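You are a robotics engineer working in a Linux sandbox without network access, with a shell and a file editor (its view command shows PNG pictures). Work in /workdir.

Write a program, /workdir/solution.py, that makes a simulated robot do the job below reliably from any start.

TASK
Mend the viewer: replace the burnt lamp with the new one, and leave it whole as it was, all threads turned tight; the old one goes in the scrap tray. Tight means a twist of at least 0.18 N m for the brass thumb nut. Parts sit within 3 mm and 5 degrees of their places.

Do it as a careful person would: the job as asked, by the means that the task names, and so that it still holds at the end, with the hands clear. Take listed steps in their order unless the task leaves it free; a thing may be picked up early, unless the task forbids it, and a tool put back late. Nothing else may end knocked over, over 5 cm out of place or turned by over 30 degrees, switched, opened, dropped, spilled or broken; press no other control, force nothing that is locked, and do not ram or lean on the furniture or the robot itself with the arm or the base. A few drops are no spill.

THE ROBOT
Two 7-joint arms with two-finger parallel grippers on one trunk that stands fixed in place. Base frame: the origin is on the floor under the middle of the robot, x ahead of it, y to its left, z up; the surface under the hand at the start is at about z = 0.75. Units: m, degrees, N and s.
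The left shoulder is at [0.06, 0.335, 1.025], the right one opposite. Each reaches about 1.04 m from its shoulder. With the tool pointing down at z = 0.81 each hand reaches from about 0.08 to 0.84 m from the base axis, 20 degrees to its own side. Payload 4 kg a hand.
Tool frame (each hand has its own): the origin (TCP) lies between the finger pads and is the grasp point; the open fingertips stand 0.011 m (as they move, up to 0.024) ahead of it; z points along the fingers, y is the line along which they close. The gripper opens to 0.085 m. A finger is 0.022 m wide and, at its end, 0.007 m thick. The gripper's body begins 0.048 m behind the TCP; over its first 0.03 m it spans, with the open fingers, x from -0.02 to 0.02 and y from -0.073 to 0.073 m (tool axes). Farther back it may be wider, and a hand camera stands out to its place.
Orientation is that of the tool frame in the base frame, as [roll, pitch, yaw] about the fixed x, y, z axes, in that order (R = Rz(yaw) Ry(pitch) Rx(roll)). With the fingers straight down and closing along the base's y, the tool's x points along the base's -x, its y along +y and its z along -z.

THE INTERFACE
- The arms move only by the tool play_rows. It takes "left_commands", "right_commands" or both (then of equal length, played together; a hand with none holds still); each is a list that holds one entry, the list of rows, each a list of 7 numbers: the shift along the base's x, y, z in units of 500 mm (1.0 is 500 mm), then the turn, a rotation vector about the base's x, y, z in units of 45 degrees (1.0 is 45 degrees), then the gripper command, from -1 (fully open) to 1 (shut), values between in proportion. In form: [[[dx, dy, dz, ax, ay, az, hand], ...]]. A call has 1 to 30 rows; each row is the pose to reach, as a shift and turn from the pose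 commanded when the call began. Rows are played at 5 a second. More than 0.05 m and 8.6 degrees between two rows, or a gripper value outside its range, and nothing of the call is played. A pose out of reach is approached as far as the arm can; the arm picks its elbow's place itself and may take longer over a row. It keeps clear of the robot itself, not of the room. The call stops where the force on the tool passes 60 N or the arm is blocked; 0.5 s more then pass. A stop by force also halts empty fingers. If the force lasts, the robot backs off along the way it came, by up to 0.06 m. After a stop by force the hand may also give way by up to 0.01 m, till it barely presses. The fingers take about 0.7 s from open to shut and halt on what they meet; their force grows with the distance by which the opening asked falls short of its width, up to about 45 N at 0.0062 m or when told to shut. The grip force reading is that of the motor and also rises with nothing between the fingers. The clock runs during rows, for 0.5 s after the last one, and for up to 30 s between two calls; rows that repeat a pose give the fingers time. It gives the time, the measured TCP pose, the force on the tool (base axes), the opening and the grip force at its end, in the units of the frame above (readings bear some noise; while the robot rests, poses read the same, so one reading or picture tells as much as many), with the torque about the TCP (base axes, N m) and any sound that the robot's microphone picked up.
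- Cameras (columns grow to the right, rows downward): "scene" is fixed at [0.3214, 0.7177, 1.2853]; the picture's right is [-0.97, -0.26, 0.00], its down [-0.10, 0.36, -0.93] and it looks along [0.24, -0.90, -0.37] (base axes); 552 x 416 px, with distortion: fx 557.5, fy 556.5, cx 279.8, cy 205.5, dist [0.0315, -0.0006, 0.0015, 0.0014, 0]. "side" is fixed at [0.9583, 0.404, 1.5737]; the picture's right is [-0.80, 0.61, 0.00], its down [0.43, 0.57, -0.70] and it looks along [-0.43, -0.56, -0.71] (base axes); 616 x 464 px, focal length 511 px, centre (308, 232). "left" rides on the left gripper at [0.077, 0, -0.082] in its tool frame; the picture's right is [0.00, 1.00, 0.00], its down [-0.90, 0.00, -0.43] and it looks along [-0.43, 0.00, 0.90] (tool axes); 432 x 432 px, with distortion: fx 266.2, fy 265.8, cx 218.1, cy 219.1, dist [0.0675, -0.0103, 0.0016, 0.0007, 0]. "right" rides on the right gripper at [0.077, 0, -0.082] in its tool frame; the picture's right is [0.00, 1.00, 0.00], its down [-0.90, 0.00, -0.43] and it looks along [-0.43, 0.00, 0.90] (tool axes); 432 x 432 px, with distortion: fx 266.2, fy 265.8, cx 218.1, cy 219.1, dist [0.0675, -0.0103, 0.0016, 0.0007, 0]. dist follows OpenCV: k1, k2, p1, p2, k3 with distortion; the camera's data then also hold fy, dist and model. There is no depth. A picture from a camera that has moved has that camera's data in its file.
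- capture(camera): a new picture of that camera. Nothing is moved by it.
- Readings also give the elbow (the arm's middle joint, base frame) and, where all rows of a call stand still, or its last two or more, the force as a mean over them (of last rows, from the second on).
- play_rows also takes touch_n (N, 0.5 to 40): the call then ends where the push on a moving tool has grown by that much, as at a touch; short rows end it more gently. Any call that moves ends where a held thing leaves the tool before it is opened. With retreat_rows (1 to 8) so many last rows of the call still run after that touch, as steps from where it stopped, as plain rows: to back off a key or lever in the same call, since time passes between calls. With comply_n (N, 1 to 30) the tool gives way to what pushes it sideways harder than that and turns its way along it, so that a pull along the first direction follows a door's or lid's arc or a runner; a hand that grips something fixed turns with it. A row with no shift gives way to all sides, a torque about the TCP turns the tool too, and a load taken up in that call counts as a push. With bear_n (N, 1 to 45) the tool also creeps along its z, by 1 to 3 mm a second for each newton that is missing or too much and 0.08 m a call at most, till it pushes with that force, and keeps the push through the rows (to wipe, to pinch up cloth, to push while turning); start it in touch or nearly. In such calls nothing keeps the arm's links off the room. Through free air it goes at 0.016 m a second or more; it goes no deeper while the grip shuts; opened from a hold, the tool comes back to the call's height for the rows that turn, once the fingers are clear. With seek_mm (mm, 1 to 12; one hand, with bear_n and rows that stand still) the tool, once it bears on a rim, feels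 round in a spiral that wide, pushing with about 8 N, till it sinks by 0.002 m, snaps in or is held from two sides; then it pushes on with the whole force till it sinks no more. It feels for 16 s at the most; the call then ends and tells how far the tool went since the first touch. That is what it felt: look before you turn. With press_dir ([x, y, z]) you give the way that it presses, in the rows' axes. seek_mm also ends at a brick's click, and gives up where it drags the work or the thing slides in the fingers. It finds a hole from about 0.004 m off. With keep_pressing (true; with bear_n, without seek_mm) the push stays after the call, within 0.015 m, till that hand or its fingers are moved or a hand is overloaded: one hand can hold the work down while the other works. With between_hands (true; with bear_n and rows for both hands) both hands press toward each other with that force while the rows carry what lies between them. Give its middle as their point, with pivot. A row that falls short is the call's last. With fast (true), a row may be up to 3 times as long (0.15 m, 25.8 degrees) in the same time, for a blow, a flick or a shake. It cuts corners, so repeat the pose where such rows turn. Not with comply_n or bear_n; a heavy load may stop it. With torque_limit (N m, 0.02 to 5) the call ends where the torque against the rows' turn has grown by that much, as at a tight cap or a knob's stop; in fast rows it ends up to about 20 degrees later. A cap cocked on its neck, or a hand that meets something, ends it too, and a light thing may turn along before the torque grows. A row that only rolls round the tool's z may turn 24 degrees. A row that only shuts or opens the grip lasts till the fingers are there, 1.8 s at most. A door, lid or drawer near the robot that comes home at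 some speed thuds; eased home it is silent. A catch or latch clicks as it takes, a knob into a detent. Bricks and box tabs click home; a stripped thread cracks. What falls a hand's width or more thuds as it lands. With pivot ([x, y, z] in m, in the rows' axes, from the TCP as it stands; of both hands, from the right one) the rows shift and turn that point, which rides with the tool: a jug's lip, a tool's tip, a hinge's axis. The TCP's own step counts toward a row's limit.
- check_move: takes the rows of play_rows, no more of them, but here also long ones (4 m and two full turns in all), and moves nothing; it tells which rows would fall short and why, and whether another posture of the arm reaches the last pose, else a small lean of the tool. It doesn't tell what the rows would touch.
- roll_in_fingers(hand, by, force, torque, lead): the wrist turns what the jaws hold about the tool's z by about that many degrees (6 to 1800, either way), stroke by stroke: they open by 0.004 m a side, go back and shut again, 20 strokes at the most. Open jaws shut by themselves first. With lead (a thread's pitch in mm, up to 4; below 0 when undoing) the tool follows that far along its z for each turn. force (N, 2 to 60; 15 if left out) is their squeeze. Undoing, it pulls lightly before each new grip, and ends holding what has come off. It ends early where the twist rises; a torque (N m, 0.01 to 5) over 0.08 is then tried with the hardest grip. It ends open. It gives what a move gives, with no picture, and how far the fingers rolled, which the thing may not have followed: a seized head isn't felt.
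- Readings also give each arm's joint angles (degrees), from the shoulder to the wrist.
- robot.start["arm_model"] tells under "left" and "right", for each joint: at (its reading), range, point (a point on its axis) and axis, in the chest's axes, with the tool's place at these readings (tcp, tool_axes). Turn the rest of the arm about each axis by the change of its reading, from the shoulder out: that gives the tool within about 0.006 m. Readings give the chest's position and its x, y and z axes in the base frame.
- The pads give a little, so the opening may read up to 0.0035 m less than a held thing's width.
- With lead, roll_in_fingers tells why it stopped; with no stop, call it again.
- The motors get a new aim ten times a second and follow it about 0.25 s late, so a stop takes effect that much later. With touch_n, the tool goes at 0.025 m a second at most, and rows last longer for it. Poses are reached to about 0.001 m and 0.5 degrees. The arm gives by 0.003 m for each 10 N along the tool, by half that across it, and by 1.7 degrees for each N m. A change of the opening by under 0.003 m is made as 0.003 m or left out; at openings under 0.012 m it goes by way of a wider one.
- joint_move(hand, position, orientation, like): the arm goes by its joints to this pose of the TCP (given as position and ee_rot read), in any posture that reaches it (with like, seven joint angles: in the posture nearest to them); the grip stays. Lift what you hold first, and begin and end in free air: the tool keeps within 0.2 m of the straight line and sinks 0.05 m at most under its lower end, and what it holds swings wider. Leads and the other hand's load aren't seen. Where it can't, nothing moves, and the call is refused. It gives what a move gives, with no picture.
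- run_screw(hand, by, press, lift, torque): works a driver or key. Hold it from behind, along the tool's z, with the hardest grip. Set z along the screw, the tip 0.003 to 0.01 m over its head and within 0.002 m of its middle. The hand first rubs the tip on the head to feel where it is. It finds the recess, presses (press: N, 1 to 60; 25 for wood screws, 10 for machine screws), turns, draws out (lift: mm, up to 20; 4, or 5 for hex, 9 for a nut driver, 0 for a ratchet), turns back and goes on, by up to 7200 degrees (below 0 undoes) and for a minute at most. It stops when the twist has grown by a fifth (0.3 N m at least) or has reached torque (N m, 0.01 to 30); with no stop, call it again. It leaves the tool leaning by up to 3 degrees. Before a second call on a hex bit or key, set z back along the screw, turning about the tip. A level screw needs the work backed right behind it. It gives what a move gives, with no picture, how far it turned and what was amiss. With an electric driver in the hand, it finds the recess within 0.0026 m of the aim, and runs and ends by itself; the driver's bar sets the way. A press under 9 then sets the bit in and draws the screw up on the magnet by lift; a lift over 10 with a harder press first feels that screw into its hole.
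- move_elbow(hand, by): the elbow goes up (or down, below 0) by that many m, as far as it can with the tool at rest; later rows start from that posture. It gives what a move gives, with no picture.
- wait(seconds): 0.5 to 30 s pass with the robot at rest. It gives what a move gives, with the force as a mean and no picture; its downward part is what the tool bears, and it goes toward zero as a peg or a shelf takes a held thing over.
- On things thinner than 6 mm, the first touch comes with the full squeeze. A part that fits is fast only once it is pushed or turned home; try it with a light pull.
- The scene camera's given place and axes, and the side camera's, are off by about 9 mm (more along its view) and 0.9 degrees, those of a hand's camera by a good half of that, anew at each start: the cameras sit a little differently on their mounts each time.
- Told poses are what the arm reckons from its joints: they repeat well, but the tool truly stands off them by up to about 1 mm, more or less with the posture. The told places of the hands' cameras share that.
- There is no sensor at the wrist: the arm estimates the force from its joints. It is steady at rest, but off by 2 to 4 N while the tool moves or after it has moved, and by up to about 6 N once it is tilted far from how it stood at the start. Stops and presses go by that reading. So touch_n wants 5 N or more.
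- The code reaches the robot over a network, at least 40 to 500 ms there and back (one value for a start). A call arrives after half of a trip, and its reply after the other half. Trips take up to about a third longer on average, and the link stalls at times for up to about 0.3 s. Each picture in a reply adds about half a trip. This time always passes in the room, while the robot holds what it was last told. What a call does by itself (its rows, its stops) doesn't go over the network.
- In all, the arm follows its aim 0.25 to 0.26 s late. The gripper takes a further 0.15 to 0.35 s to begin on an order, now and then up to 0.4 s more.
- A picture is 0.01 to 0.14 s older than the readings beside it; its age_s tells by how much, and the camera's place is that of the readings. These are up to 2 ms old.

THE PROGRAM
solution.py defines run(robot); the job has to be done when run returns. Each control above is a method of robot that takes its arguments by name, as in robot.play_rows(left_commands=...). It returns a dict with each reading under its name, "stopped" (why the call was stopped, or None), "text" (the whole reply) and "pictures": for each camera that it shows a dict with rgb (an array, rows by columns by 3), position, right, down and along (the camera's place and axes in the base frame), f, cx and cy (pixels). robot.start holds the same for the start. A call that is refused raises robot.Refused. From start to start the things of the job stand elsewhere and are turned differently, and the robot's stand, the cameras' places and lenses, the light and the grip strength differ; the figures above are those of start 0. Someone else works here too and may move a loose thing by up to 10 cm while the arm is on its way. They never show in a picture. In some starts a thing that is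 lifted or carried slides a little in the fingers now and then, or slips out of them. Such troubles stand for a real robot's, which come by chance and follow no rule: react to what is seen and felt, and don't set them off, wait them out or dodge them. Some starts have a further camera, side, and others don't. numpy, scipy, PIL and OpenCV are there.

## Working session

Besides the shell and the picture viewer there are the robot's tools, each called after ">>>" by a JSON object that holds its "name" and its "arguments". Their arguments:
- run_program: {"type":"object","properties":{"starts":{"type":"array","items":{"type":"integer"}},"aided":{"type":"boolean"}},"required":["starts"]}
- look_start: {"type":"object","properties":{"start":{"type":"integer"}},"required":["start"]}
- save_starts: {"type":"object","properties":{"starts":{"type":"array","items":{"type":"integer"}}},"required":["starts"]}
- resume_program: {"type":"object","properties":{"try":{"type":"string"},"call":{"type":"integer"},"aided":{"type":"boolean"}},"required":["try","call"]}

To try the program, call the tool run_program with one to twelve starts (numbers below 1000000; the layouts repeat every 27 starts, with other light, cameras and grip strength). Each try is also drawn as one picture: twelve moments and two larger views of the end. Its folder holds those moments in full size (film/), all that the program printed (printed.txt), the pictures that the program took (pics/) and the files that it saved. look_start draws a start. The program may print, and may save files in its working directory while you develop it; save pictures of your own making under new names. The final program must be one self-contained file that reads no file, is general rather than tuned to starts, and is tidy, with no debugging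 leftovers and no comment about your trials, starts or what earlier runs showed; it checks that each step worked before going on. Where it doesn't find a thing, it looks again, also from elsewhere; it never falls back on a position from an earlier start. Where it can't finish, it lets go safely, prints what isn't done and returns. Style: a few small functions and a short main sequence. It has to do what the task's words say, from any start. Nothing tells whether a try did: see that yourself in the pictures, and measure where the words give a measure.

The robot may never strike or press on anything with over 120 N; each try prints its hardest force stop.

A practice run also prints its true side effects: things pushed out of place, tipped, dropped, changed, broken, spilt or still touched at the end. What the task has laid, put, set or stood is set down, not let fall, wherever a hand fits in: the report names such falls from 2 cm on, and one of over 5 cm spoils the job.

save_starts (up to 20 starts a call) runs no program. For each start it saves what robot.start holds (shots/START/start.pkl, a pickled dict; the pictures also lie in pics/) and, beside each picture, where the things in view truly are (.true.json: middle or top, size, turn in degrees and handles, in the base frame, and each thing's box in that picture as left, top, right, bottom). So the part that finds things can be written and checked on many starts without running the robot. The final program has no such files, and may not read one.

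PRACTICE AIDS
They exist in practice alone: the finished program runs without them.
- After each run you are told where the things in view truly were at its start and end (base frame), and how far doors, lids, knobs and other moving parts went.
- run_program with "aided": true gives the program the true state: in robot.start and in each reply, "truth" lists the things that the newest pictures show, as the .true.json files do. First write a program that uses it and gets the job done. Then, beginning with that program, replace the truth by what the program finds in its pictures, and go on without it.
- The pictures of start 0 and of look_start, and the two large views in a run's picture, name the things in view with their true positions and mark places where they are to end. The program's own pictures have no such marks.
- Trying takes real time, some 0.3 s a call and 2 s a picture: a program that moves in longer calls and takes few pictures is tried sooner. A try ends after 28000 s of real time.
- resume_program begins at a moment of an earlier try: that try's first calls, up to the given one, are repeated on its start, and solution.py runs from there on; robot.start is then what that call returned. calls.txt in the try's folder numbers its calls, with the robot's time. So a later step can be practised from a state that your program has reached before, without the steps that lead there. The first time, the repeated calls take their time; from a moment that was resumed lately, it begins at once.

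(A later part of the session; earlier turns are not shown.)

```bash
cd /workdir && ls && wc -l src/*.py && cat src/a_base.py
```

```text
ana.py
build.py
c1.py
exp9.py
lg.sh
lib0.py
lib1.py
lib2.py
mont.py
off.py
pics
reach.py
runs
sh.py
shots
solution.py
src
start0
t1.py
t2.py
t3.py
t4.py
t5.py
t6.py
tools_load.py
v
x_survey.py
  233 src/a_base.py
  168 src/b_vision.py
  128 src/c_arm.py
  148 src/d_bench.py
  120 src/e_plan.py
  365 src/f_job.py
   39 src/z_dev.py
 1201 total
"""Mend the viewer: take it apart, swap the lamp, build it up again and tighten the nuts.

The left arm does the work. Its hand camera finds the parts by fitting their known shapes to the
pictures, and a height map of the bench decides how the hand may stand and travel.
"""
from collections import namedtuple

import cv2
import numpy as np
from scipy import ndimage
from scipy.optimize import least_squares
from scipy.spatial.transform import Rotation as Rot

TABLE = 0.75
UP = np.array([0.0, 0.0, 1.0])
SHOULDER = np.array([0.06, 0.335, 1.025])
WRIST = np.array([0.0, 0.0, -0.3095])      # in the tool frame
PAD = np.array([0.0, 0.0, 0.012])          # where the pads bear, in the tool frame
REACH = 0.724                              # from the shoulder to the wrist
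OPEN = 0.085
POST_X, POST_TOP, RING_TOP = 0.07, 0.141, 0.028    # in the viewer's frame
NUT_DOWN, NUT_UP, PITCH = 0.132, 0.139, 0.00125    # a nut's height when tight and at the thread's end
TRAY_FLOOR = 0.003
ASIDE, TRAY, SEAT = 'aside', 'into the tray', 'into its place'


class Failed(Exception):
    """A step did not work, but may be tried again."""


class Hopeless(Exception):
    """The job can't be finished."""


# ---------------------------------------------------------------- geometry

def frame(position=(0, 0, 0), rot=Rot.identity()):
    pose = np.eye(4)
    pose[:3, :3], pose[:3, 3] = rot.as_matrix(), position
    return pose


def twist(six):
    return frame(six[:3], Rot.from_rotvec(six[3:]))


def carry(pose, points):
    return np.asarray(points) @ pose[:3, :3].T + pose[:3, 3]


def spin(yaw):
    return Rot.from_euler('z', yaw, degrees=True)


def at(point, z):
    return np.array([point[0], point[1], z])


def heading(vector):
    return np.degrees(np.arctan2(vector[1], vector[0]))


def apart(a, b):
    return np.linalg.norm(np.subtract(a[:2], b[:2]))


def squared(rot):
    """The nearest turn that leaves one of a thing's own axes upright."""
    up = rot.inv().apply(UP)
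    axis = np.sign(up) * (abs(up) == abs(up).max())
    return Rot.from_rotvec(np.cross(rot.apply(axis), UP)) * rot


def around(angles):
    return np.column_stack([np.cos(angles), np.sin(angles), 0 * angles])


class Solid:
    """An upright box (half sizes a, b) or cylinder (radius a) in a thing's own frame."""

    def __init__(self, colour, low, high, a, b=None, x=0.0, y=0.0, holes=(), wall=None):
        self.colour, self.wall = colour, wall or colour
        self.low, self.high, self.a, self.b, self.holes = low, high, a, b, holes
        self.middle = np.array([x, y, 0.0])
        if b:
            self.corners = np.array([[a, b, 0], [-a, b, 0], [-a, -b, 0], [a, -b, 0]])
        else:
            self.corners = a * around(np.arange(20) * np.pi / 10)
        self.sides = np.roll(self.corners, -1, axis=0) - self.corners
        normals = np.cross(self.sides, UP) / np.linalg.norm(self.sides, axis=1)[:, None]
        self.normals = np.vstack([normals, UP, -UP])
        self.offsets = np.r_[np.sum(normals * (self.corners + self.middle), axis=1), high, -low]

    def hides(self, points, eye):
        """Which points the solid hides from the eye."""
        outside = points @ self.normals.T - self.offsets + 0.0003
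        rate = (eye - points) @ self.normals.T
        crossing = -outside / np.where(abs(rate) < 1e-12, 1e-12, rate)
        enter = np.max(np.where(rate < 0, crossing, 0), axis=1)
        return enter < np.min(np.where(rate < 0, 1, crossing), axis=1)

    def rim(self, count):
        """Points round the outline, with its direction there."""
        if self.b:
            shares = (np.arange(count) + 0.5) / count
            points = self.corners[:, None] + shares[:, None] * self.sides[:, None]
            return points.reshape(-1, 3) + self.middle, np.repeat(self.sides, count, axis=0)
        ring = around(np.arange(3 * count) * 2 * np.pi / (3 * count))
        return self.a * ring + self.middle, np.cross(UP, ring)

    def edges(self, eye):
        """Points and directions of the edges and outlines that the eye may see."""
        points, along = self.rim(10)
        lines = [(points + z * UP, along) for z in (self.low, self.high)]
        ring = around(np.arange(24) * np.pi / 12)
        for x, radius, z in self.holes:
            lines.append((radius * ring + self.middle + (x, 0, z), np.cross(UP, ring)))
        feet = self.corners
        if not self.b:
            grazing = np.arccos(min(1, self.a / apart(eye, self.middle)))
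            feet = self.a * around(np.radians(heading(eye - self.middle)) + np.array([-grazing, grazing]))
        for z in np.arange(self.low + 0.002, self.high, max(0.004, (self.high - self.low) / 10)):
            lines.append((feet + self.middle + z * UP, feet * 0 + UP))
        return [np.vstack(part) for part in zip(*lines)]

    def faces(self):
        """Points on the faces, with the colour that each should show."""
        outline = self.rim(5)[0]
        inner = np.vstack([self.middle + share * (outline - self.middle) for share in (0.65, 0.85)])
        for x, radius, _ in self.holes:
            inner = inner[np.linalg.norm(inner - self.middle - (x, 0, 0), axis=1) > radius + 0.001]
        levels = np.linspace(self.low, self.high, 4)[1:3]
        return [(self.colour, np.vstack([inner + self.low * UP, inner + self.high * UP])),
                (self.wall, np.vstack([outline + z * UP for z in levels]))]


def bored(radius, *levels, xs=(0.0,)):
    return [(x, radius, z) for x in xs for z in levels]


# colour and size: the patch that a thing makes in a picture. tips: how far over it may lie.
# waist, width and room: where a part is gripped, how wide it is there, and how far under that the fingers may go.
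Kind = namedtuple('Kind', 'solids colour size tips waist width room', defaults=(0, 0, 0))
ENDS = (-POST_X, POST_X)
KINDS = {
    'base': Kind([Solid('teal', 0, 0.022, 0.095, 0.045),
                  Solid('black', 0.022, RING_TOP, 0.022, holes=bored(0.016, RING_TOP)),
                  *(Solid(None, 0.022, POST_TOP, 0.004, x=x) for x in ENDS)], 'teal', 0.08, [0]),
    'tray': Kind([Solid('blue', 0, TRAY_FLOOR, 0.046, 0.036),
                  *(Solid('blue', 0.036, 0.04, 0.058, 0.006, y=y) for y in (-0.052, 0.052)),
                  *(Solid('blue', 0.036, 0.04, 0.006, 0.048, x=x) for x in (-0.062, 0.062))], 'blue', 0.05, [0]),
    'new lamp': Kind([Solid('pale', 0, 0.026, 0.015, wall='other')], 'other', 0.014, [0, 90], 0.015, 0.03, 0.006),
    'burnt lamp': Kind([Solid('other', 0, 0.026, 0.015)], 'other', 0.014, [0, 90], 0.015, 0.03, 0.006),
    'diffuser': Kind([Solid('pale', 0, 0.036, 0.027, holes=bored(0.023, 0))],
                     'pale', 0.024, [0, 90, 180], 0.021, 0.054, 0.009),
    'plate': Kind([Solid('pale', 0, 0.012, 0.085, 0.025, holes=bored(0.016, 0, 0.012) + bored(0.005, 0, 0.012, xs=ENDS))],
                  'pale', 0.045, [0], 0.007, 0.05, 0.004),
    'sleeve': Kind([Solid('black', 0, 0.05, 0.01, holes=bored(0.005, 0, 0.05))],
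                   'black', 0.014, [0, 90], 0.032, 0.02, 0.01),
    'bridge': Kind([Solid('teal', 0, 0.012, 0.085, 0.018, holes=bored(0.005, 0, 0.012, xs=ENDS)),
                    Solid('black', 0.012, 0.028, 0.014), Solid('black', 0.028, 0.062, 0.017, 0.017)],
                   'black', 0.02, [0, 90], 0.046, 0.034, 0.012),
    'nut': Kind([Solid(None, 0, 0.005, 0.009, holes=bored(0.004, 0)),
                 Solid('brass', 0.005, 0.015, 0.015, holes=bored(0.004, 0.015), wall='other')],
                'brass', 0.013, [0, 90, 180], 0.01, 0.03, 0.007),
}


def fingertip(gap):
    """How far the fingertips stand ahead of the TCP."""
    return np.sqrt(0.057 ** 2 - (gap / 2 - 0.005) ** 2) - 0.033


def fingers(gap):
    tip, wide = fingertip(gap), 0.05 + 0.27 * gap
    solids = [Solid(None, -0.08, -0.048, 0.02, 0.04)]
    for side in (-1, 1):
        for low, high, a, inner, outer in ((tip - 0.04, tip, 0.011, gap / 2, gap / 2 + 0.008),
                                           (-0.05, tip - 0.026, 0.014, gap / 2 + 0.002, gap / 2 + 0.024),
                                           (-0.08, -0.03, 0.02, gap / 2 + 0.004, wide)):
            solids.append(Solid(None, low, high, a, (outer - inner) / 2, y=side * (outer + inner) / 2))
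    return solids


HOUSING = [Solid(None, -0.12, -0.076, 0.02, 0.025, x=0.082), Solid(None, -0.12, -0.076, 0.015, 0.022, x=-0.042),
           Solid(None, -0.3, -0.08, 0.045), Solid(None, -0.12, -0.09, 0.02, 0.025, x=0.045)]


def hull(solids):
    """Points on the solids, close enough together to test them against the height map."""
    points = []
    for solid in solids:
        outline = solid.rim(2 + int(max(solid.a, solid.b or 0) / 0.005))[0]
        outline = np.vstack([outline, solid.corners + solid.middle, (outline + solid.middle) / 2])
        points += [outline + z * UP for z in np.linspace(solid.low, solid.high, 2 + int((solid.high - solid.low) / 0.03))]
    return np.vstack(points)


class Thing:
    """Something on the bench. A part also knows its seat in the viewer's frame."""

    def __init__(self, name, seat=None, solids=None, pose=None):
        self.name, self.kind, self.pose = name, KINDS.get(name), pose
        self.solids = solids or self.kind.solids
        self.round = not self.solids[0].b
        self.seat = None if seat is None else frame(seat)
        self.seated, self.lost = seat is not None, False

    @property
    def place(self):
        return self.pose[:3, 3]

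    def waist(self, pose=None):
        return carry(self.pose if pose is None else pose, self.kind.waist * UP)

    def tilt(self):
        return np.degrees(np.arccos(np.clip(self.pose[2, 2], -1, 1)))

    def resting(self, place, rot, support=TABLE):
        """Its pose when it lies on a level support, turned like this, with its middle over the place."""
        points = rot.apply(hull(self.solids))
        return frame(at(place - (points.max(axis=0) + points.min(axis=0)) / 2, support - points[:, 2].min()), rot)

    def turns(self):
        """The ways in which it may lie on a level support."""
        return [Rot.from_euler('xz', [tip, yaw], degrees=True) for tip in self.kind.tips
                for yaw in (range(0, 360, 15) if tip == 90 else [0] if self.round else range(0, 180, 10))]

    def hides(self, points, eye):
        back = np.linalg.inv(self.pose)
        points, eye = carry(back, points), carry(back, eye)
        return np.any([solid.hides(points, eye) for solid in self.solids], axis=0)
```

```bash
cd /workdir && cat src/b_vision.py src/c_arm.py
```

```text
# ---------------------------------------------------------------- seeing

def colour_masks(rgb):
    smooth = cv2.GaussianBlur(rgb.astype(np.float32) / 255, (0, 0), 1.0)
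    hue, sat, val = cv2.split(cv2.cvtColor(smooth, cv2.COLOR_RGB2HSV))
    green = (abs(hue - 163) < 17) & (sat > 0.3)
    mat_hue, mat_val = np.median(np.append(hue[green], 163)), np.median(np.append(val[green], 0.4))
    mat = (abs(hue - mat_hue) < 13) & (sat > 0.25)
    teal, blue = (abs(hue - mat_hue - 27) < 14) & (sat > 0.35), (abs(hue - 228) < 18) & (sat > 0.45)
    return {'mat': mat, 'teal': teal, 'blue': blue, 'other': ~(mat | teal | blue),
            'brass': (abs(hue - 45) < 17) & (sat > 0.45) & (val > 0.7 * mat_val),
            'pale': ((sat < 0.25) | (abs(hue - 50) < 20) & (val > 1.8 * mat_val)) & (val > mat_val),
            'black': (sat < 0.35) & (val < 1.1 * mat_val)}


def sample(image, pixels):
    grid = np.moveaxis(pixels, -1, 0)[::-1]
    return ndimage.map_coordinates(image, grid, order=1, output=np.float32)


class Picture:
    """A picture from the hand camera. The mount's error is shared by all pictures."""

    def __init__(self, shot, tool_pose, gap, mount):
        axes = np.column_stack([shot['right'], shot['down'], shot['along']])
        self.told, self.mount = frame(shot['position'], Rot.from_matrix(axes)), mount
        self.focal, self.centre = np.array([shot['f'], shot['fy']]), np.array([shot['cx'], shot['cy']])
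        self.dist, self.size = np.array(shot['dist'], float), np.array(shot['rgb'].shape[1::-1])
        self.hand = Thing('hand', solids=fingers(gap), pose=tool_pose)
        self.masks = {name: mask.astype(np.uint8) for name, mask in colour_masks(shot['rgb']).items()}
        self.tones = cv2.split(cv2.GaussianBlur(np.sqrt(shot['rgb'].astype(np.float32) / 255), (0, 0), 0.8))

    @property
    def camera(self):
        return self.told @ self.mount

    def project(self, points, camera=None):
        local = carry(np.linalg.inv(self.camera if camera is None else camera), points)
        x, y = np.moveaxis(np.clip(local[..., :2] / np.maximum(local[..., 2:], 1e-3), -1.2, 1.2), -1, 0)
        k1, k2, p1, p2 = self.dist[:4]
        r2 = x * x + y * y
        gain = 1 + r2 * (k1 + r2 * k2) + 2 * (p1 * y + p2 * x)
        return np.stack([x * gain + p2 * r2, y * gain + p1 * r2], axis=-1) * self.focal + self.centre

    def shows(self, points, things):
        pixels = self.project(points)
        seen = np.all((pixels > 3) & (pixels < self.size - 4), axis=1)
        for thing in [self.hand, *things]:
            seen &= ~thing.hides(points, self.camera[:3, 3])
        return seen

    def edges(self, group, others):
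        """The group's visible edge points and the directions across them in the picture."""
        points, along = [], []
        for thing in group:
            for solid in thing.solids:
                spots, ways = solid.edges(carry(np.linalg.inv(thing.pose), self.camera[:3, 3]))
                points.append(carry(thing.pose, spots))
                along.append(ways @ thing.pose[:3, :3].T)
        points, along = np.vstack(points), np.vstack(along)
        seen = self.shows(points, group + others)
        step = self.project(points[seen] + 1e-4 * along[seen]) - self.project(points[seen])
        return points[seen], step[:, ::-1] * (1, -1) / (np.linalg.norm(step, axis=1)[:, None] + 1e-12)

    def faces(self, group, others):
        """The group's visible face points, by colour."""
        found = {}
        for thing in group:
            for colour, spots in (face for solid in thing.solids for face in solid.faces() if face[0]):
                found.setdefault(colour, []).append(carry(thing.pose, spots))
        found = {colour: np.vstack(spots) for colour, spots in found.items()}
        return {colour: spots[self.shows(spots, group + others)] for colour, spots in found.items()}

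    def contrast(self, pixels, across):
        """How sharply the colour changes across these pixels."""
        return np.sqrt(sum((sample(tone, pixels + across) - sample(tone, pixels - across)) ** 2
                           for tone in self.tones))

    def nearest_edges(self, pixels, across, span):
        """The edge pixel that best matches each pixel, and how clear it is (0 to 1)."""
        steps = np.arange(-span - 1, span + 1.1, 0.5)
        profile = self.contrast(pixels[:, None] + steps[:, None] * across[:, None], across[:, None] * 0.75)
        before, middle, after = profile[:, :-2], profile[:, 1:-1], profile[:, 2:]
        clear = np.where((middle >= before) & (middle > after), middle ** 2 / (middle ** 2 + 0.03 ** 2), 0)
        best = np.arange(len(pixels)), np.argmax(clear * np.exp(-0.5 * (steps[1:-1] / span) ** 2), axis=1)
        bend = np.minimum(before[best] - 2 * middle[best] + after[best], -1e-9)
        shift = steps[1:-1][best[1]] + np.clip(0.25 * (before[best] - after[best]) / bend, -0.5, 0.5)
        return pixels + shift[:, None] * across, clear[best]


def refine(pictures, group, others, slack, axes=None, spans=(5, 3, 2), mount_slack=0):
    """Move the group (and the camera's mount) till its edges match the pictures.

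    slack gives the likely error of the shift and the turn, in the given axes or the base's.
    """
    axes = frame(group[0].place) if axes is None else axes
    back, slack = np.linalg.inv(axes), np.r_[slack, np.zeros(6) + mount_slack]
    free = np.flatnonzero(slack)
    starts, mounted = [thing.pose for thing in group], pictures[0].mount.copy()
    motion, guess = np.eye(4), np.zeros(len(free))

    def moved(values):
        full = np.zeros(12)
        full[free] = values * slack[free]
        return axes @ twist(full[:6]) @ back, mounted @ twist(full[6:])

    def misfit(values):
        body, mount = moved(values)
        return np.concatenate([0.5 * values] + [
            clear * np.sum((picture.project(carry(body, points), picture.told @ mount) - found) * across, axis=1)
            for picture, points, across, found, clear in matches])

    for span in spans:
        matches = []
        for picture in pictures:
            points, across = picture.edges(group, others)
            matches.append((picture, carry(np.linalg.inv(motion), points), across,
                            *picture.nearest_edges(picture.project(points), across, span)))
        guess = least_squares(misfit, guess, loss='cauchy', f_scale=0.3 * span, max_nfev=12).x
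        motion, pictures[0].mount[:] = moved(guess)
        for thing, start in zip(group, starts):
            thing.pose = motion @ start
    return agreement(pictures, group, others)


def agreement(pictures, group, others):
    """The share of the group's edges that the pictures show, times the share of its colours."""
    edges, colours = [], []
    for picture in pictures:
        points, across = picture.edges(group, others)
        pixels = picture.project(points)
        found, clear = picture.nearest_edges(pixels, across, 1.5)
        edges.append(clear * np.exp(-0.5 * np.sum((found - pixels) ** 2, axis=1) / 1.5 ** 2))
        colours += [sample(picture.masks[colour], picture.project(spots))
                    for colour, spots in picture.faces(group, others).items()]
    edges, colours = np.concatenate(edges), np.concatenate(colours)
    return edges.sum() / (len(edges) + 3) * colours.sum() / (len(colours) + 1)


def sweep(pictures, group, others, radius, step, plane=np.eye(3)[:2]):
    """Slide the group in a plane to where its edges and colours match best."""
    steps = np.arange(-radius, radius + 1e-6, step)
    shifts = (np.array([(a, b) for a in steps for b in steps]) @ plane)[:, None]
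    edges, colours = [], []
    for picture in pictures:
        points, across = picture.edges(group, others)
        few = slice(None, None, 1 + len(points) // 80)
        change = picture.contrast(picture.project(points[few] + shifts), across[few] * 2)
        edges.append(change / (change + 0.08))
        colours += [sample(picture.masks[colour], picture.project(spots[::1 + len(spots) // 40] + shifts))
                    for colour, spots in picture.faces(group, others).items()]
    edges, colours = np.hstack(edges), np.hstack(colours)
    scores = edges.sum(axis=1) / (edges.shape[1] + 3) * colours.sum(axis=1) / (colours.shape[1] + 1)
    for thing in group:
        thing.pose = frame(shifts[np.argmax(scores), 0]) @ thing.pose
    return scores.max()


def stands_out(pictures, thing):
    """The share of the thing's surroundings in the pictures that is of another colour than itself."""
    same = [np.zeros(1)]
    for picture in pictures:
        outline = cv2.convexHull(picture.project(carry(thing.pose, hull(thing.solids))).astype(np.int32))
        patch = picture.masks[thing.kind.colour]
        inner = cv2.dilate(cv2.fillConvexPoly(0 * patch, outline, 1), np.ones((7, 7)))
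        same.append(patch[cv2.dilate(inner, np.ones((11, 11))) > inner])
    return 1 - np.concatenate(same).mean()

# ---------------------------------------------------------------- moving

def tool_turn(yaw, lean):
    """Fingers down; a positive lean takes the wrist away from the camera's side."""
    return Rot.from_euler('yz', [180 + lean, yaw], degrees=True)


def wound(yaw, point):
    """The same yaw within the wrist's one turn, whose middle has the camera on the far side."""
    bearing = heading(point - SHOULDER)
    return bearing + (yaw - bearing) % 360


def off_middle(yaw, point):
    return abs(yaw - heading(point - SHOULDER) - 180)


def tool_pose(point, yaw, lean, tip):
    """The tool's pose that puts tip at the point, and its tilt toward the shoulder for lack of reach."""
    axis = np.cross(point - SHOULDER, UP)
    axis, turn, tilt = axis / np.linalg.norm(axis), tool_turn(yaw, lean), 0.0
    for _ in range(8):
        rot = Rot.from_rotvec(axis * tilt) * turn
        short = np.linalg.norm(point + rot.apply(WRIST - tip) - SHOULDER) - REACH
        if short < 1e-5:
            break
        tilt += short / 0.36
    return frame(point - rot.apply(tip), rot), np.degrees(tilt)


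def turn_between(a, b):
    return Rot.from_matrix(b[:3, :3] @ a[:3, :3].T).as_rotvec(degrees=True)


class Arm:
    """The left arm, steered by a point of the tool (tip), a yaw, a lean and an opening."""

    def __init__(self, robot):
        self.robot, self.tip, self.lean, self.opening = robot, PAD, 0.0, OPEN
        self.least_gap = 0.0
        self.read(robot.start)
        self.follow()

    def read(self, reply):
        self.pose = frame(reply['left_position'], Rot.from_euler('xyz', reply['left_ee_rot'], degrees=True))
        self.gap, self.wrist = reply['left_finger_gap'], reply['left_joint angles'][6]

    def follow(self):
        """Take the measured pose as the commanded one, as the robot does after a stop."""
        self.aim, self.point = self.pose, carry(self.pose, self.tip)
        about = heading(self.point - SHOULDER) - self.wrist
        self.yaw = about + (heading(self.pose[:3, 1]) - 90 - about) % 360

    def state(self):
        return {'point': self.point, 'yaw': self.yaw, 'lean': self.lean, 'opening': self.opening}

    def steer_by(self, tip):
        self.tip, self.point = tip, carry(self.aim, tip)

    def leg(self, start, step=0.035, turn=8.0, **goal):
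        """Evenly spaced states from start to the goal, none farther apart than a row allows."""
        end = {**start, **goal}
        count = 1 + int(max(np.linalg.norm(end['point'] - start['point']) / step, abs(end['yaw'] - start['yaw']) / turn) - 1e-6)
        while True:
            states = [{key: start[key] + (end[key] - start[key]) * k / count for key in start} for k in range(count + 1)]
            poses = [tool_pose(state['point'], state['yaw'], state['lean'], self.tip)[0] for state in states]
            if all(np.linalg.norm(turn_between(a, b)) < turn + 0.05 and np.linalg.norm((b - a)[:3, 3]) < 0.045
                   for a, b in zip(poses, poses[1:])):
                return [({**state, 'opening': end['opening']}, pose) for state, pose in zip(states[1:], poses[1:])]
            count += 1 + count // 10

    def play(self, legs, **options):
        """Play the legs one after the other. False if the robot stopped short."""
        state, path = self.state(), []
        if not np.allclose(self.aim, tool_pose(self.point, self.yaw, self.lean, self.tip)[0], atol=0.004):
            legs = [{}, *legs]
        for leg in legs:
            path += self.leg(state, **leg)
            state = path[-1][0]
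        for first in range(0, len(path), 30):
            part, rows, turned = path[first:first + 30], [], np.zeros(3)
            for state, pose in part:
                short = turn_between(self.aim, pose)
                long = short * (1 - 360 / (np.linalg.norm(short) + 1e-9))
                turned = min(short, long, key=lambda way: np.linalg.norm(way - turned))
                grip = np.clip(1 - 2 * state['opening'] / OPEN, -1, 1)
                rows.append(np.r_[(pose - self.aim)[:3, 3] / 0.5, turned / 45, grip].tolist())
            reply = self.robot.play_rows(left_commands=[rows], **options)
            self.read(reply)
            self.aim = pose
            self.point, self.yaw, self.lean, self.opening = state.values()
            note_move(self, reply, legs, options)  #D
            short = bool(reply['stopped']) or 'out of reach' in reply['text']
            if short:
                self.lean = min(part, key=lambda row: np.linalg.norm(row[1] - self.pose))[0]['lean']
                self.follow()
            if self.gap < self.least_gap:
                raise Failed('the part slipped out of the fingers')
            if short:
                return False
        return True

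    def move(self, *legs):
        if not self.play(legs):
            raise Failed('the arm was stopped')

    def go(self, **goal):
        self.move(goal)

    def lower(self, point, step=0.005, touch=10):
        """Go down to the point, stopping at a touch. True if it got there."""
        return self.play([{'point': point, 'step': step}], touch_n=touch) or self.height() < point[2] + 0.002

    def height(self):
        return carry(self.pose, self.tip)[2]


def park_right_arm(robot):
    """Draw the right arm back, with its elbow up so that it doesn't swing out to the side."""
    try:
        reading = robot.move_elbow(hand='right', by=0.1)
    except robot.Refused:
        reading = robot.start
    note('elbow', robot.start['right_elbow'], reading['right_elbow'], reading['text'][-200:] if reading is not robot.start else 'refused')  #D
    shift = (np.array([0.24, -0.3, 1.2]) - reading['right_position']) / 0.5
    shares = np.linspace(0, 1, 7 + int(np.linalg.norm(shift) / 0.08))[1:]
    robot.play_rows(right_commands=[[np.r_[shift * share, 0, 0, -0.9 * share, -1].tolist() for share in shares]])
```

```bash
cd /workdir && cat src/d_bench.py src/e_plan.py
```

```text
# ---------------------------------------------------------------- the bench

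CELL, CORNER, CELLS = 0.0025, np.array([0.0, -0.65]), (480, 520)
GRID = np.stack([*(CORNER[:, None, None] + CELL * np.indices(CELLS)), np.full(CELLS, TABLE)], axis=-1)
LEVEL = (0.004, 0.004, 0, 0, 0, 0.04)
LOOSE = (0.004, 0.004, 0.002, 0.08, 0.08, 0.08)
SURE = 0.3


def cells(points):
    index = np.clip((points[..., :2] - CORNER) / CELL + 0.5, 0, np.subtract(CELLS, 1)).astype(int)
    return index[..., 0], index[..., 1]


def grown(heights, margin):
    width = 2 * int(round(margin / CELL)) + 1
    return cv2.dilate(heights, cv2.getStructuringElement(cv2.MORPH_ELLIPSE, (width, width)))


def tops(things):
    """How high the things reach in each cell; 0 where there is none."""
    heights = np.zeros(CELLS, np.float32)
    for thing in things:
        for solid in thing.solids:
            corners = carry(thing.pose, np.vstack([solid.corners + solid.middle + z * UP for z in (solid.low, solid.high)]))
            outline = cv2.convexHull(np.column_stack(cells(corners)[::-1]).astype(np.int32))
            heights = np.maximum(heights, cv2.fillConvexPoly(0 * heights, outline, float(corners[:, 2].max())))
    return heights


def headroom(points, heights):
    return np.min(points[:, 2] - heights[cells(points)])


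class Bench:
    """What is known of the things on the table and of the free mat between them."""

    def __init__(self):
        self.base, self.tray, self.new_lamp = Thing('base'), Thing('tray'), Thing('new lamp', (0, 0, 0.022))
        self.burnt_lamp, self.diffuser = Thing('burnt lamp', (0, 0, 0.022)), Thing('diffuser', (0, 0, 0.022))
        self.plate, self.bridge = Thing('plate', (0, 0, 0.058)), Thing('bridge', (0, 0, 0.12))
        self.sleeves = [Thing('sleeve', (x, 0, 0.07)) for x in ENDS]
        self.nuts = [Thing('nut', (x, 0, NUT_DOWN)) for x in ENDS]
        self.parts = [self.new_lamp, self.burnt_lamp, self.diffuser, self.plate, *self.sleeves, self.bridge, *self.nuts]
        self.new_lamp.seated = False
        self.mount, self.free = np.eye(4), np.zeros(CELLS, bool)

    def things(self, *without):
        return [thing for thing in (self.base, self.tray, *self.parts) if thing.pose is not None and thing not in without]

    def scene(self, thing):
        """What moves together with the thing, and the rest."""
        viewer = [self.base] + [part for part in self.parts if part.seated]
        group = viewer if thing in viewer else [thing]
        return group, [other for other in self.things(*group) if not other.lost]

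    def put(self, thing, pose):
        thing.pose = pose
        for part in self.parts:
            if part.seated:
                part.pose = self.base.pose @ part.seat

    def goal_pose(self, part, goal):
        return self.base.pose @ part.seat if goal == SEAT else self.tray.pose @ frame(TRAY_FLOOR * UP)

    def has_arrived(self, part, goal):
        if goal == SEAT:
            return part.seated and (part.name != 'nut' or part.seat[2, 3] == NUT_DOWN)
        if goal == TRAY:
            return np.all(abs(carry(np.linalg.inv(self.tray.pose), part.waist())) < (0.045, 0.035, 0.03))
        clear = not part.seated and headroom(carry(part.pose, hull(part.solids)), grown(self.heights(part), 0.015)) > -0.004
        return clear and part.tilt() < 6 and part.place[2] < TABLE + 0.005

    def note_free(self, pictures):
        """Mark as free what these pictures show of the mat, and the ground under known things."""
        for picture in pictures:
            mat = cv2.morphologyEx(picture.masks['mat'], cv2.MORPH_OPEN, np.ones((9, 9)))
            self.free |= sample(mat, picture.project(GRID)) > 0.9
        regions = ndimage.label(self.free | (grown(tops(self.things()), 0.02) > 0))[0]
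        self.free = regions == 1 + np.argmax(np.bincount(regions.ravel())[1:])

    def heights(self, *without):
        """The height map. Whatever is not free counts as a slope that rises from its outline."""
        inside = cv2.distanceTransform(np.uint8(~self.free), cv2.DIST_L2, 3) * CELL
        return np.maximum(TABLE + np.minimum(1.7 * inside, 0.2), tops(self.things(*without)))

    def calibrate(self, close, far):
        """Find the error of the camera's mount from pictures of the viewer that were taken all round."""
        (viewer, _), pose, seen = self.scene(self.base), self.base.pose, []
        for picture in close:
            self.put(self.base, pose)
            sweep([picture], viewer, [], 0.022, 0.002)
            refine([picture], viewer, [], (0.004, 0.004, 0.008, 0, 0, 0.03))
            seen.append(self.base.place - pose[:3, 3])
        effects = np.vstack([np.hstack([np.eye(3)[:, :2], -picture.camera[:3, :3]]) for picture in close])
        shifts = np.linalg.lstsq(effects, np.concatenate(seen), rcond=None)[0]
        self.mount[:] = self.mount @ frame(shifts[2:])
        self.put(self.base, frame(at(shifts, 0)) @ pose)
        return refine(close + far, viewer, [], LEVEL, spans=(5, 3, 2, 2), mount_slack=[0.005] * 3 + [0.008] * 3)

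    def patches(self, pictures, thing):
        """Places where the pictures show a patch of the thing's colour and size that is no known part."""
        group, others = self.scene(thing)
        grid = GRID[::2, ::2].copy()
        grid[..., 2] = np.maximum(TABLE, cv2.medianBlur(tops(others)[::2, ::2].copy(), 5)) + thing.kind.size
        points, size, strength = grid.reshape(-1, 3), thing.kind.size / (2 * CELL), 0
        for picture in pictures:
            patch = sample(picture.masks[thing.kind.colour], picture.project(points))
            patch[patch > 0] *= picture.shows(points[patch > 0], [other for other in others if other is not self.tray])
            patch = patch.reshape(grid.shape[:2])
            strength = np.maximum(strength, ndimage.gaussian_filter(patch, 0.6 * size) - ndimage.gaussian_filter(patch, 1.6 * size))
        loose = [other for other in others if other.seat is not None and not other.seated]
        strength *= (grown(tops(loose), 0.005)[::2, ::2] == 0) & (abs(grid[..., 0] - 0.54) < 0.34) & (abs(grid[..., 1]) < 0.5)
        peaks = (strength == ndimage.maximum_filter(strength, 1 + int(3 * size))) & (strength > 0.08)
        return grid[peaks][np.argsort(-strength[peaks])[:6]] - thing.kind.size * UP

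    def guesses(self, pictures, thing, places):
        """For each place the pose in which the thing fits best there, the likeliest first."""
        (group, others), size, found = self.scene(thing), thing.kind.size, []
        for place in places:
            tried = []
            for support in {TABLE, place[2] if thing.seat is not None else TABLE}:
                for rot in thing.turns():
                    self.put(thing, thing.resting(place, rot, support))
                    tried.append((sweep(pictures, group, others, 0.004 + size, 0.0012 + 0.07 * size), thing.pose))
            fitted = []
            for _, pose in sorted(tried, key=lambda pair: -pair[0])[:3]:
                self.put(thing, pose)
                fit = refine(pictures, group, others, LEVEL, spans=(6, 4, 2))
                fitted.append((fit * stands_out(pictures, thing), thing.pose))
            found.append(max(fitted, key=lambda pair: pair[0]))
        return sorted(found, key=lambda pair: -pair[0])

    def try_seat(self, pictures, part, rival):
        """Take a part as seated if it fits there about as well as anywhere else. Gives that fit, or 0."""
        pose, fits = part.pose, []
        for z in np.arange(NUT_DOWN, NUT_UP + 1e-6, 0.001) if part.name == 'nut' else [part.seat[2, 3]]:
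            part.pose = self.base.pose @ frame(at(part.seat[:3, 3], z))
            fits.append((refine(pictures, *self.scene(part), (0.0005, 0.0005, 0, 0, 0, 0), spans=(2,)), z))
        fit, z = max(fits)
        part.pose = pose
        if fit < max(SURE, 0.9 * rival):
            return 0
        part.seat[2, 3], part.seated = z + 1e-6, True
        self.put(self.base, self.base.pose)
        return fit


# ---------------------------------------------------------------- planning

SLACK = 0.014    # how much wider than a part the fingers open
NO_WAY = 50


class Grip(namedtuple('Grip', 'tip cant side')):
    """How a part sits in the fingers: its waist in the tool frame, the lean at which it
    stands upright, and its yaw less the hand's."""

    def pose(self, part):
        return frame(self.tip, tool_turn(0, self.cant).inv() * spin(self.side)) @ frame(-part.kind.waist * UP)

    def lean(self):
        """The lean for setting it down: upright if the hand can, else on its side."""
        return self.cant if abs(self.cant) < 56 else self.cant - 90 * np.sign(self.cant)


def cant_of(part, tool):
    up = part.pose[:3, 2] @ tool[:3, :3]
    return np.degrees(np.arctan2(up[0], -up[2]))


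def pad_point(part, lean):
    """Where the pads meet the part's waist, so that their lowest corner keeps to its room."""
    room = part.kind.room if part.tilt() < 45 else min(0.012, part.waist()[2] - carry(part.pose, hull(part.solids))[:, 2].min() - 0.0025)
    sin, cos = np.sin(np.radians(lean)), np.cos(np.radians(lean))
    inset = 0.011 * min(1, room / (0.011 * abs(sin) + 0.003 * cos))
    return np.array([np.sign(sin) * (inset - 0.011), 0, fingertip(part.kind.width) - (room - inset * abs(sin)) / cos])


def yaws_at(point, yaws=None):
    if yaws is None:
        return heading(point - SHOULDER) + np.arange(30, 331, 15)
    return [wound(yaw, point) for yaw in yaws]


def grip_yaws(part):
    """The hand's yaws in which the pads close squarely on the part."""
    if part.round and not 10 < part.tilt() < 170:
        return yaws_at(part.waist())
    quarters = (0, 180) if part.name != 'bridge' else (90, 270) if part.tilt() > 45 else (0, 90, 180, 270)
    return yaws_at(part.waist(), heading(part.pose[:3, 2 if part.round else 0]) + np.array(quarters))


def nut_lean(nut, seat):
    """The hand stands upright over a nut, unless it is too far away for that."""
    tilt = tool_pose(at(seat[:3, 3], TABLE + NUT_UP + nut.kind.waist), 0, 0, PAD)[1]
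    return 0.0 if tilt < 3 else 1.75 * tilt


class Planner:
    """Chooses how the hand stands when it takes a part and when it sets it down."""

    def __init__(self, bench, part, yaw):
        self.bench, self.part, self.yaw = bench, part, yaw
        self.hand = hull(fingers(part.kind.width + SLACK) + HOUSING)
        self.heights = bench.heights(part)
        self.maps = [grown(self.heights, margin) for margin in (0.0025, 0.0075, 0.015)]

    def cost(self, point, yaw, lean, tip, seated):
        """How awkward it is for the hand to stand so; NO_WAY or more where it can't."""
        points = carry(tool_pose(point, yaw, lean, tip)[0], self.hand)
        tight = [headroom(points, heights) < 0.001 for heights in self.maps] + [off_middle(yaw, point) > 156]
        lifted = at(point, TABLE + POST_TOP + self.part.kind.waist) if seated and self.part.seat[0, 3] or not self.part.round else point
        tilt = tool_pose(lifted if seated else point + 0.02 * UP, yaw, lean, tip)[1]
        return (np.dot(tight, (NO_WAY, 3, 0.7, NO_WAY)) + 0.4 * tilt ** 2 + abs(lean) / 15
                + (off_middle(yaw, point) / 140) ** 4 + abs(yaw - self.yaw) / 500)

    def landing(self, grip, pose, seated=False):
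        """The cost and the best yaw for setting the part down in this pose."""
        point = self.part.waist(pose)
        yaws = yaws_at(point, None if self.part.round else [heading(pose[:3, 0]) - grip.side])
        return min((self.cost(point, yaw, grip.lean(), grip.tip, seated), yaw) for yaw in yaws)

    def taking(self, goal):
        """The yaw, the lean and the grip for taking the part to this goal."""
        part, leans = self.part, (0, 10, -10, 20, -20, 30, -30, 45, -45)
        if part.name == 'nut' and (part.seated or goal == SEAT):
            leans = [nut_lean(part, self.bench.goal_pose(part, SEAT))]
        ways = []
        for lean in leans:
            tip = pad_point(part, lean)
            for yaw in grip_yaws(part):
                side = heading(part.pose[:3, 0]) - yaw
                grip = Grip(tip, cant_of(part, frame(rot=tool_turn(yaw, lean))), side if part.round else 90 * round(side / 90))
                cost = self.cost(part.waist(), yaw, lean, tip, part.seated) + abs(grip.lean()) / 15 + 8 * (grip.lean() != grip.cant)
                ways.append((cost + NO_WAY * (abs(grip.lean()) > 56), yaw, lean, grip))
        best = (NO_WAY,)
        for cost, yaw, lean, grip in sorted(ways, key=lambda way: way[0]):
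            if cost < best[0] and goal != ASIDE:
                cost += self.landing(grip, self.bench.goal_pose(part, goal), goal == SEAT)[0]
            if cost < best[0]:
                best = cost, yaw, lean, grip
        note('plan', part.name, goal, best)  #D
        if best[0] >= NO_WAY:
            raise Failed(f'there is no room to take the {part.name}')
        return best[1:]

    def parking(self, grip, near):
        """A pose on the free mat for the held part, and the hand's yaw for it."""
        low, tall = (cv2.distanceTransform(np.uint8(self.heights < TABLE + z), cv2.DIST_L2, 3) * CELL for z in (0.001, 0.065))
        spots = GRID[::6, ::6].reshape(-1, 3)
        spots = spots[(abs(np.linalg.norm((spots - SHOULDER)[:, :2], axis=1) - 0.51) < 0.17) & (low[cells(spots)] > 0.03)]
        ways = []
        for yaw in range(0, 360, 30):
            pose = self.part.resting(np.zeros(3), tool_turn(yaw, grip.lean()) * Rot.from_matrix(grip.pose(self.part)[:3, :3]))
            under = cells(spots[:, None] + carry(pose, hull(self.part.solids))[::3])
            crowding = 100 * np.maximum(0, 0.055 - low[under].min(axis=1)) + 30 * np.maximum(0, 0.09 - tall[under].min(axis=1))
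            costs = crowding + 20 * np.maximum(0, 0.38 - spots[:, 0]) + 6 * np.linalg.norm((spots - near)[:, :2], axis=1)
            for index in np.argsort(costs + NO_WAY * (low[under].min(axis=1) < 0.015))[:12]:
                there = frame(at(spots[index], 0)) @ pose
                point = self.part.waist(there)
                ways.append((costs[index] + self.cost(point, wound(yaw, point), grip.lean(), grip.tip, False), there, wound(yaw, point)))
        cost, pose, yaw = min(ways, key=lambda way: way[0], default=(NO_WAY, None, None))
        if cost >= NO_WAY:
            raise Failed(f'there is no room to set down the {self.part.name}')
        return pose, yaw
```

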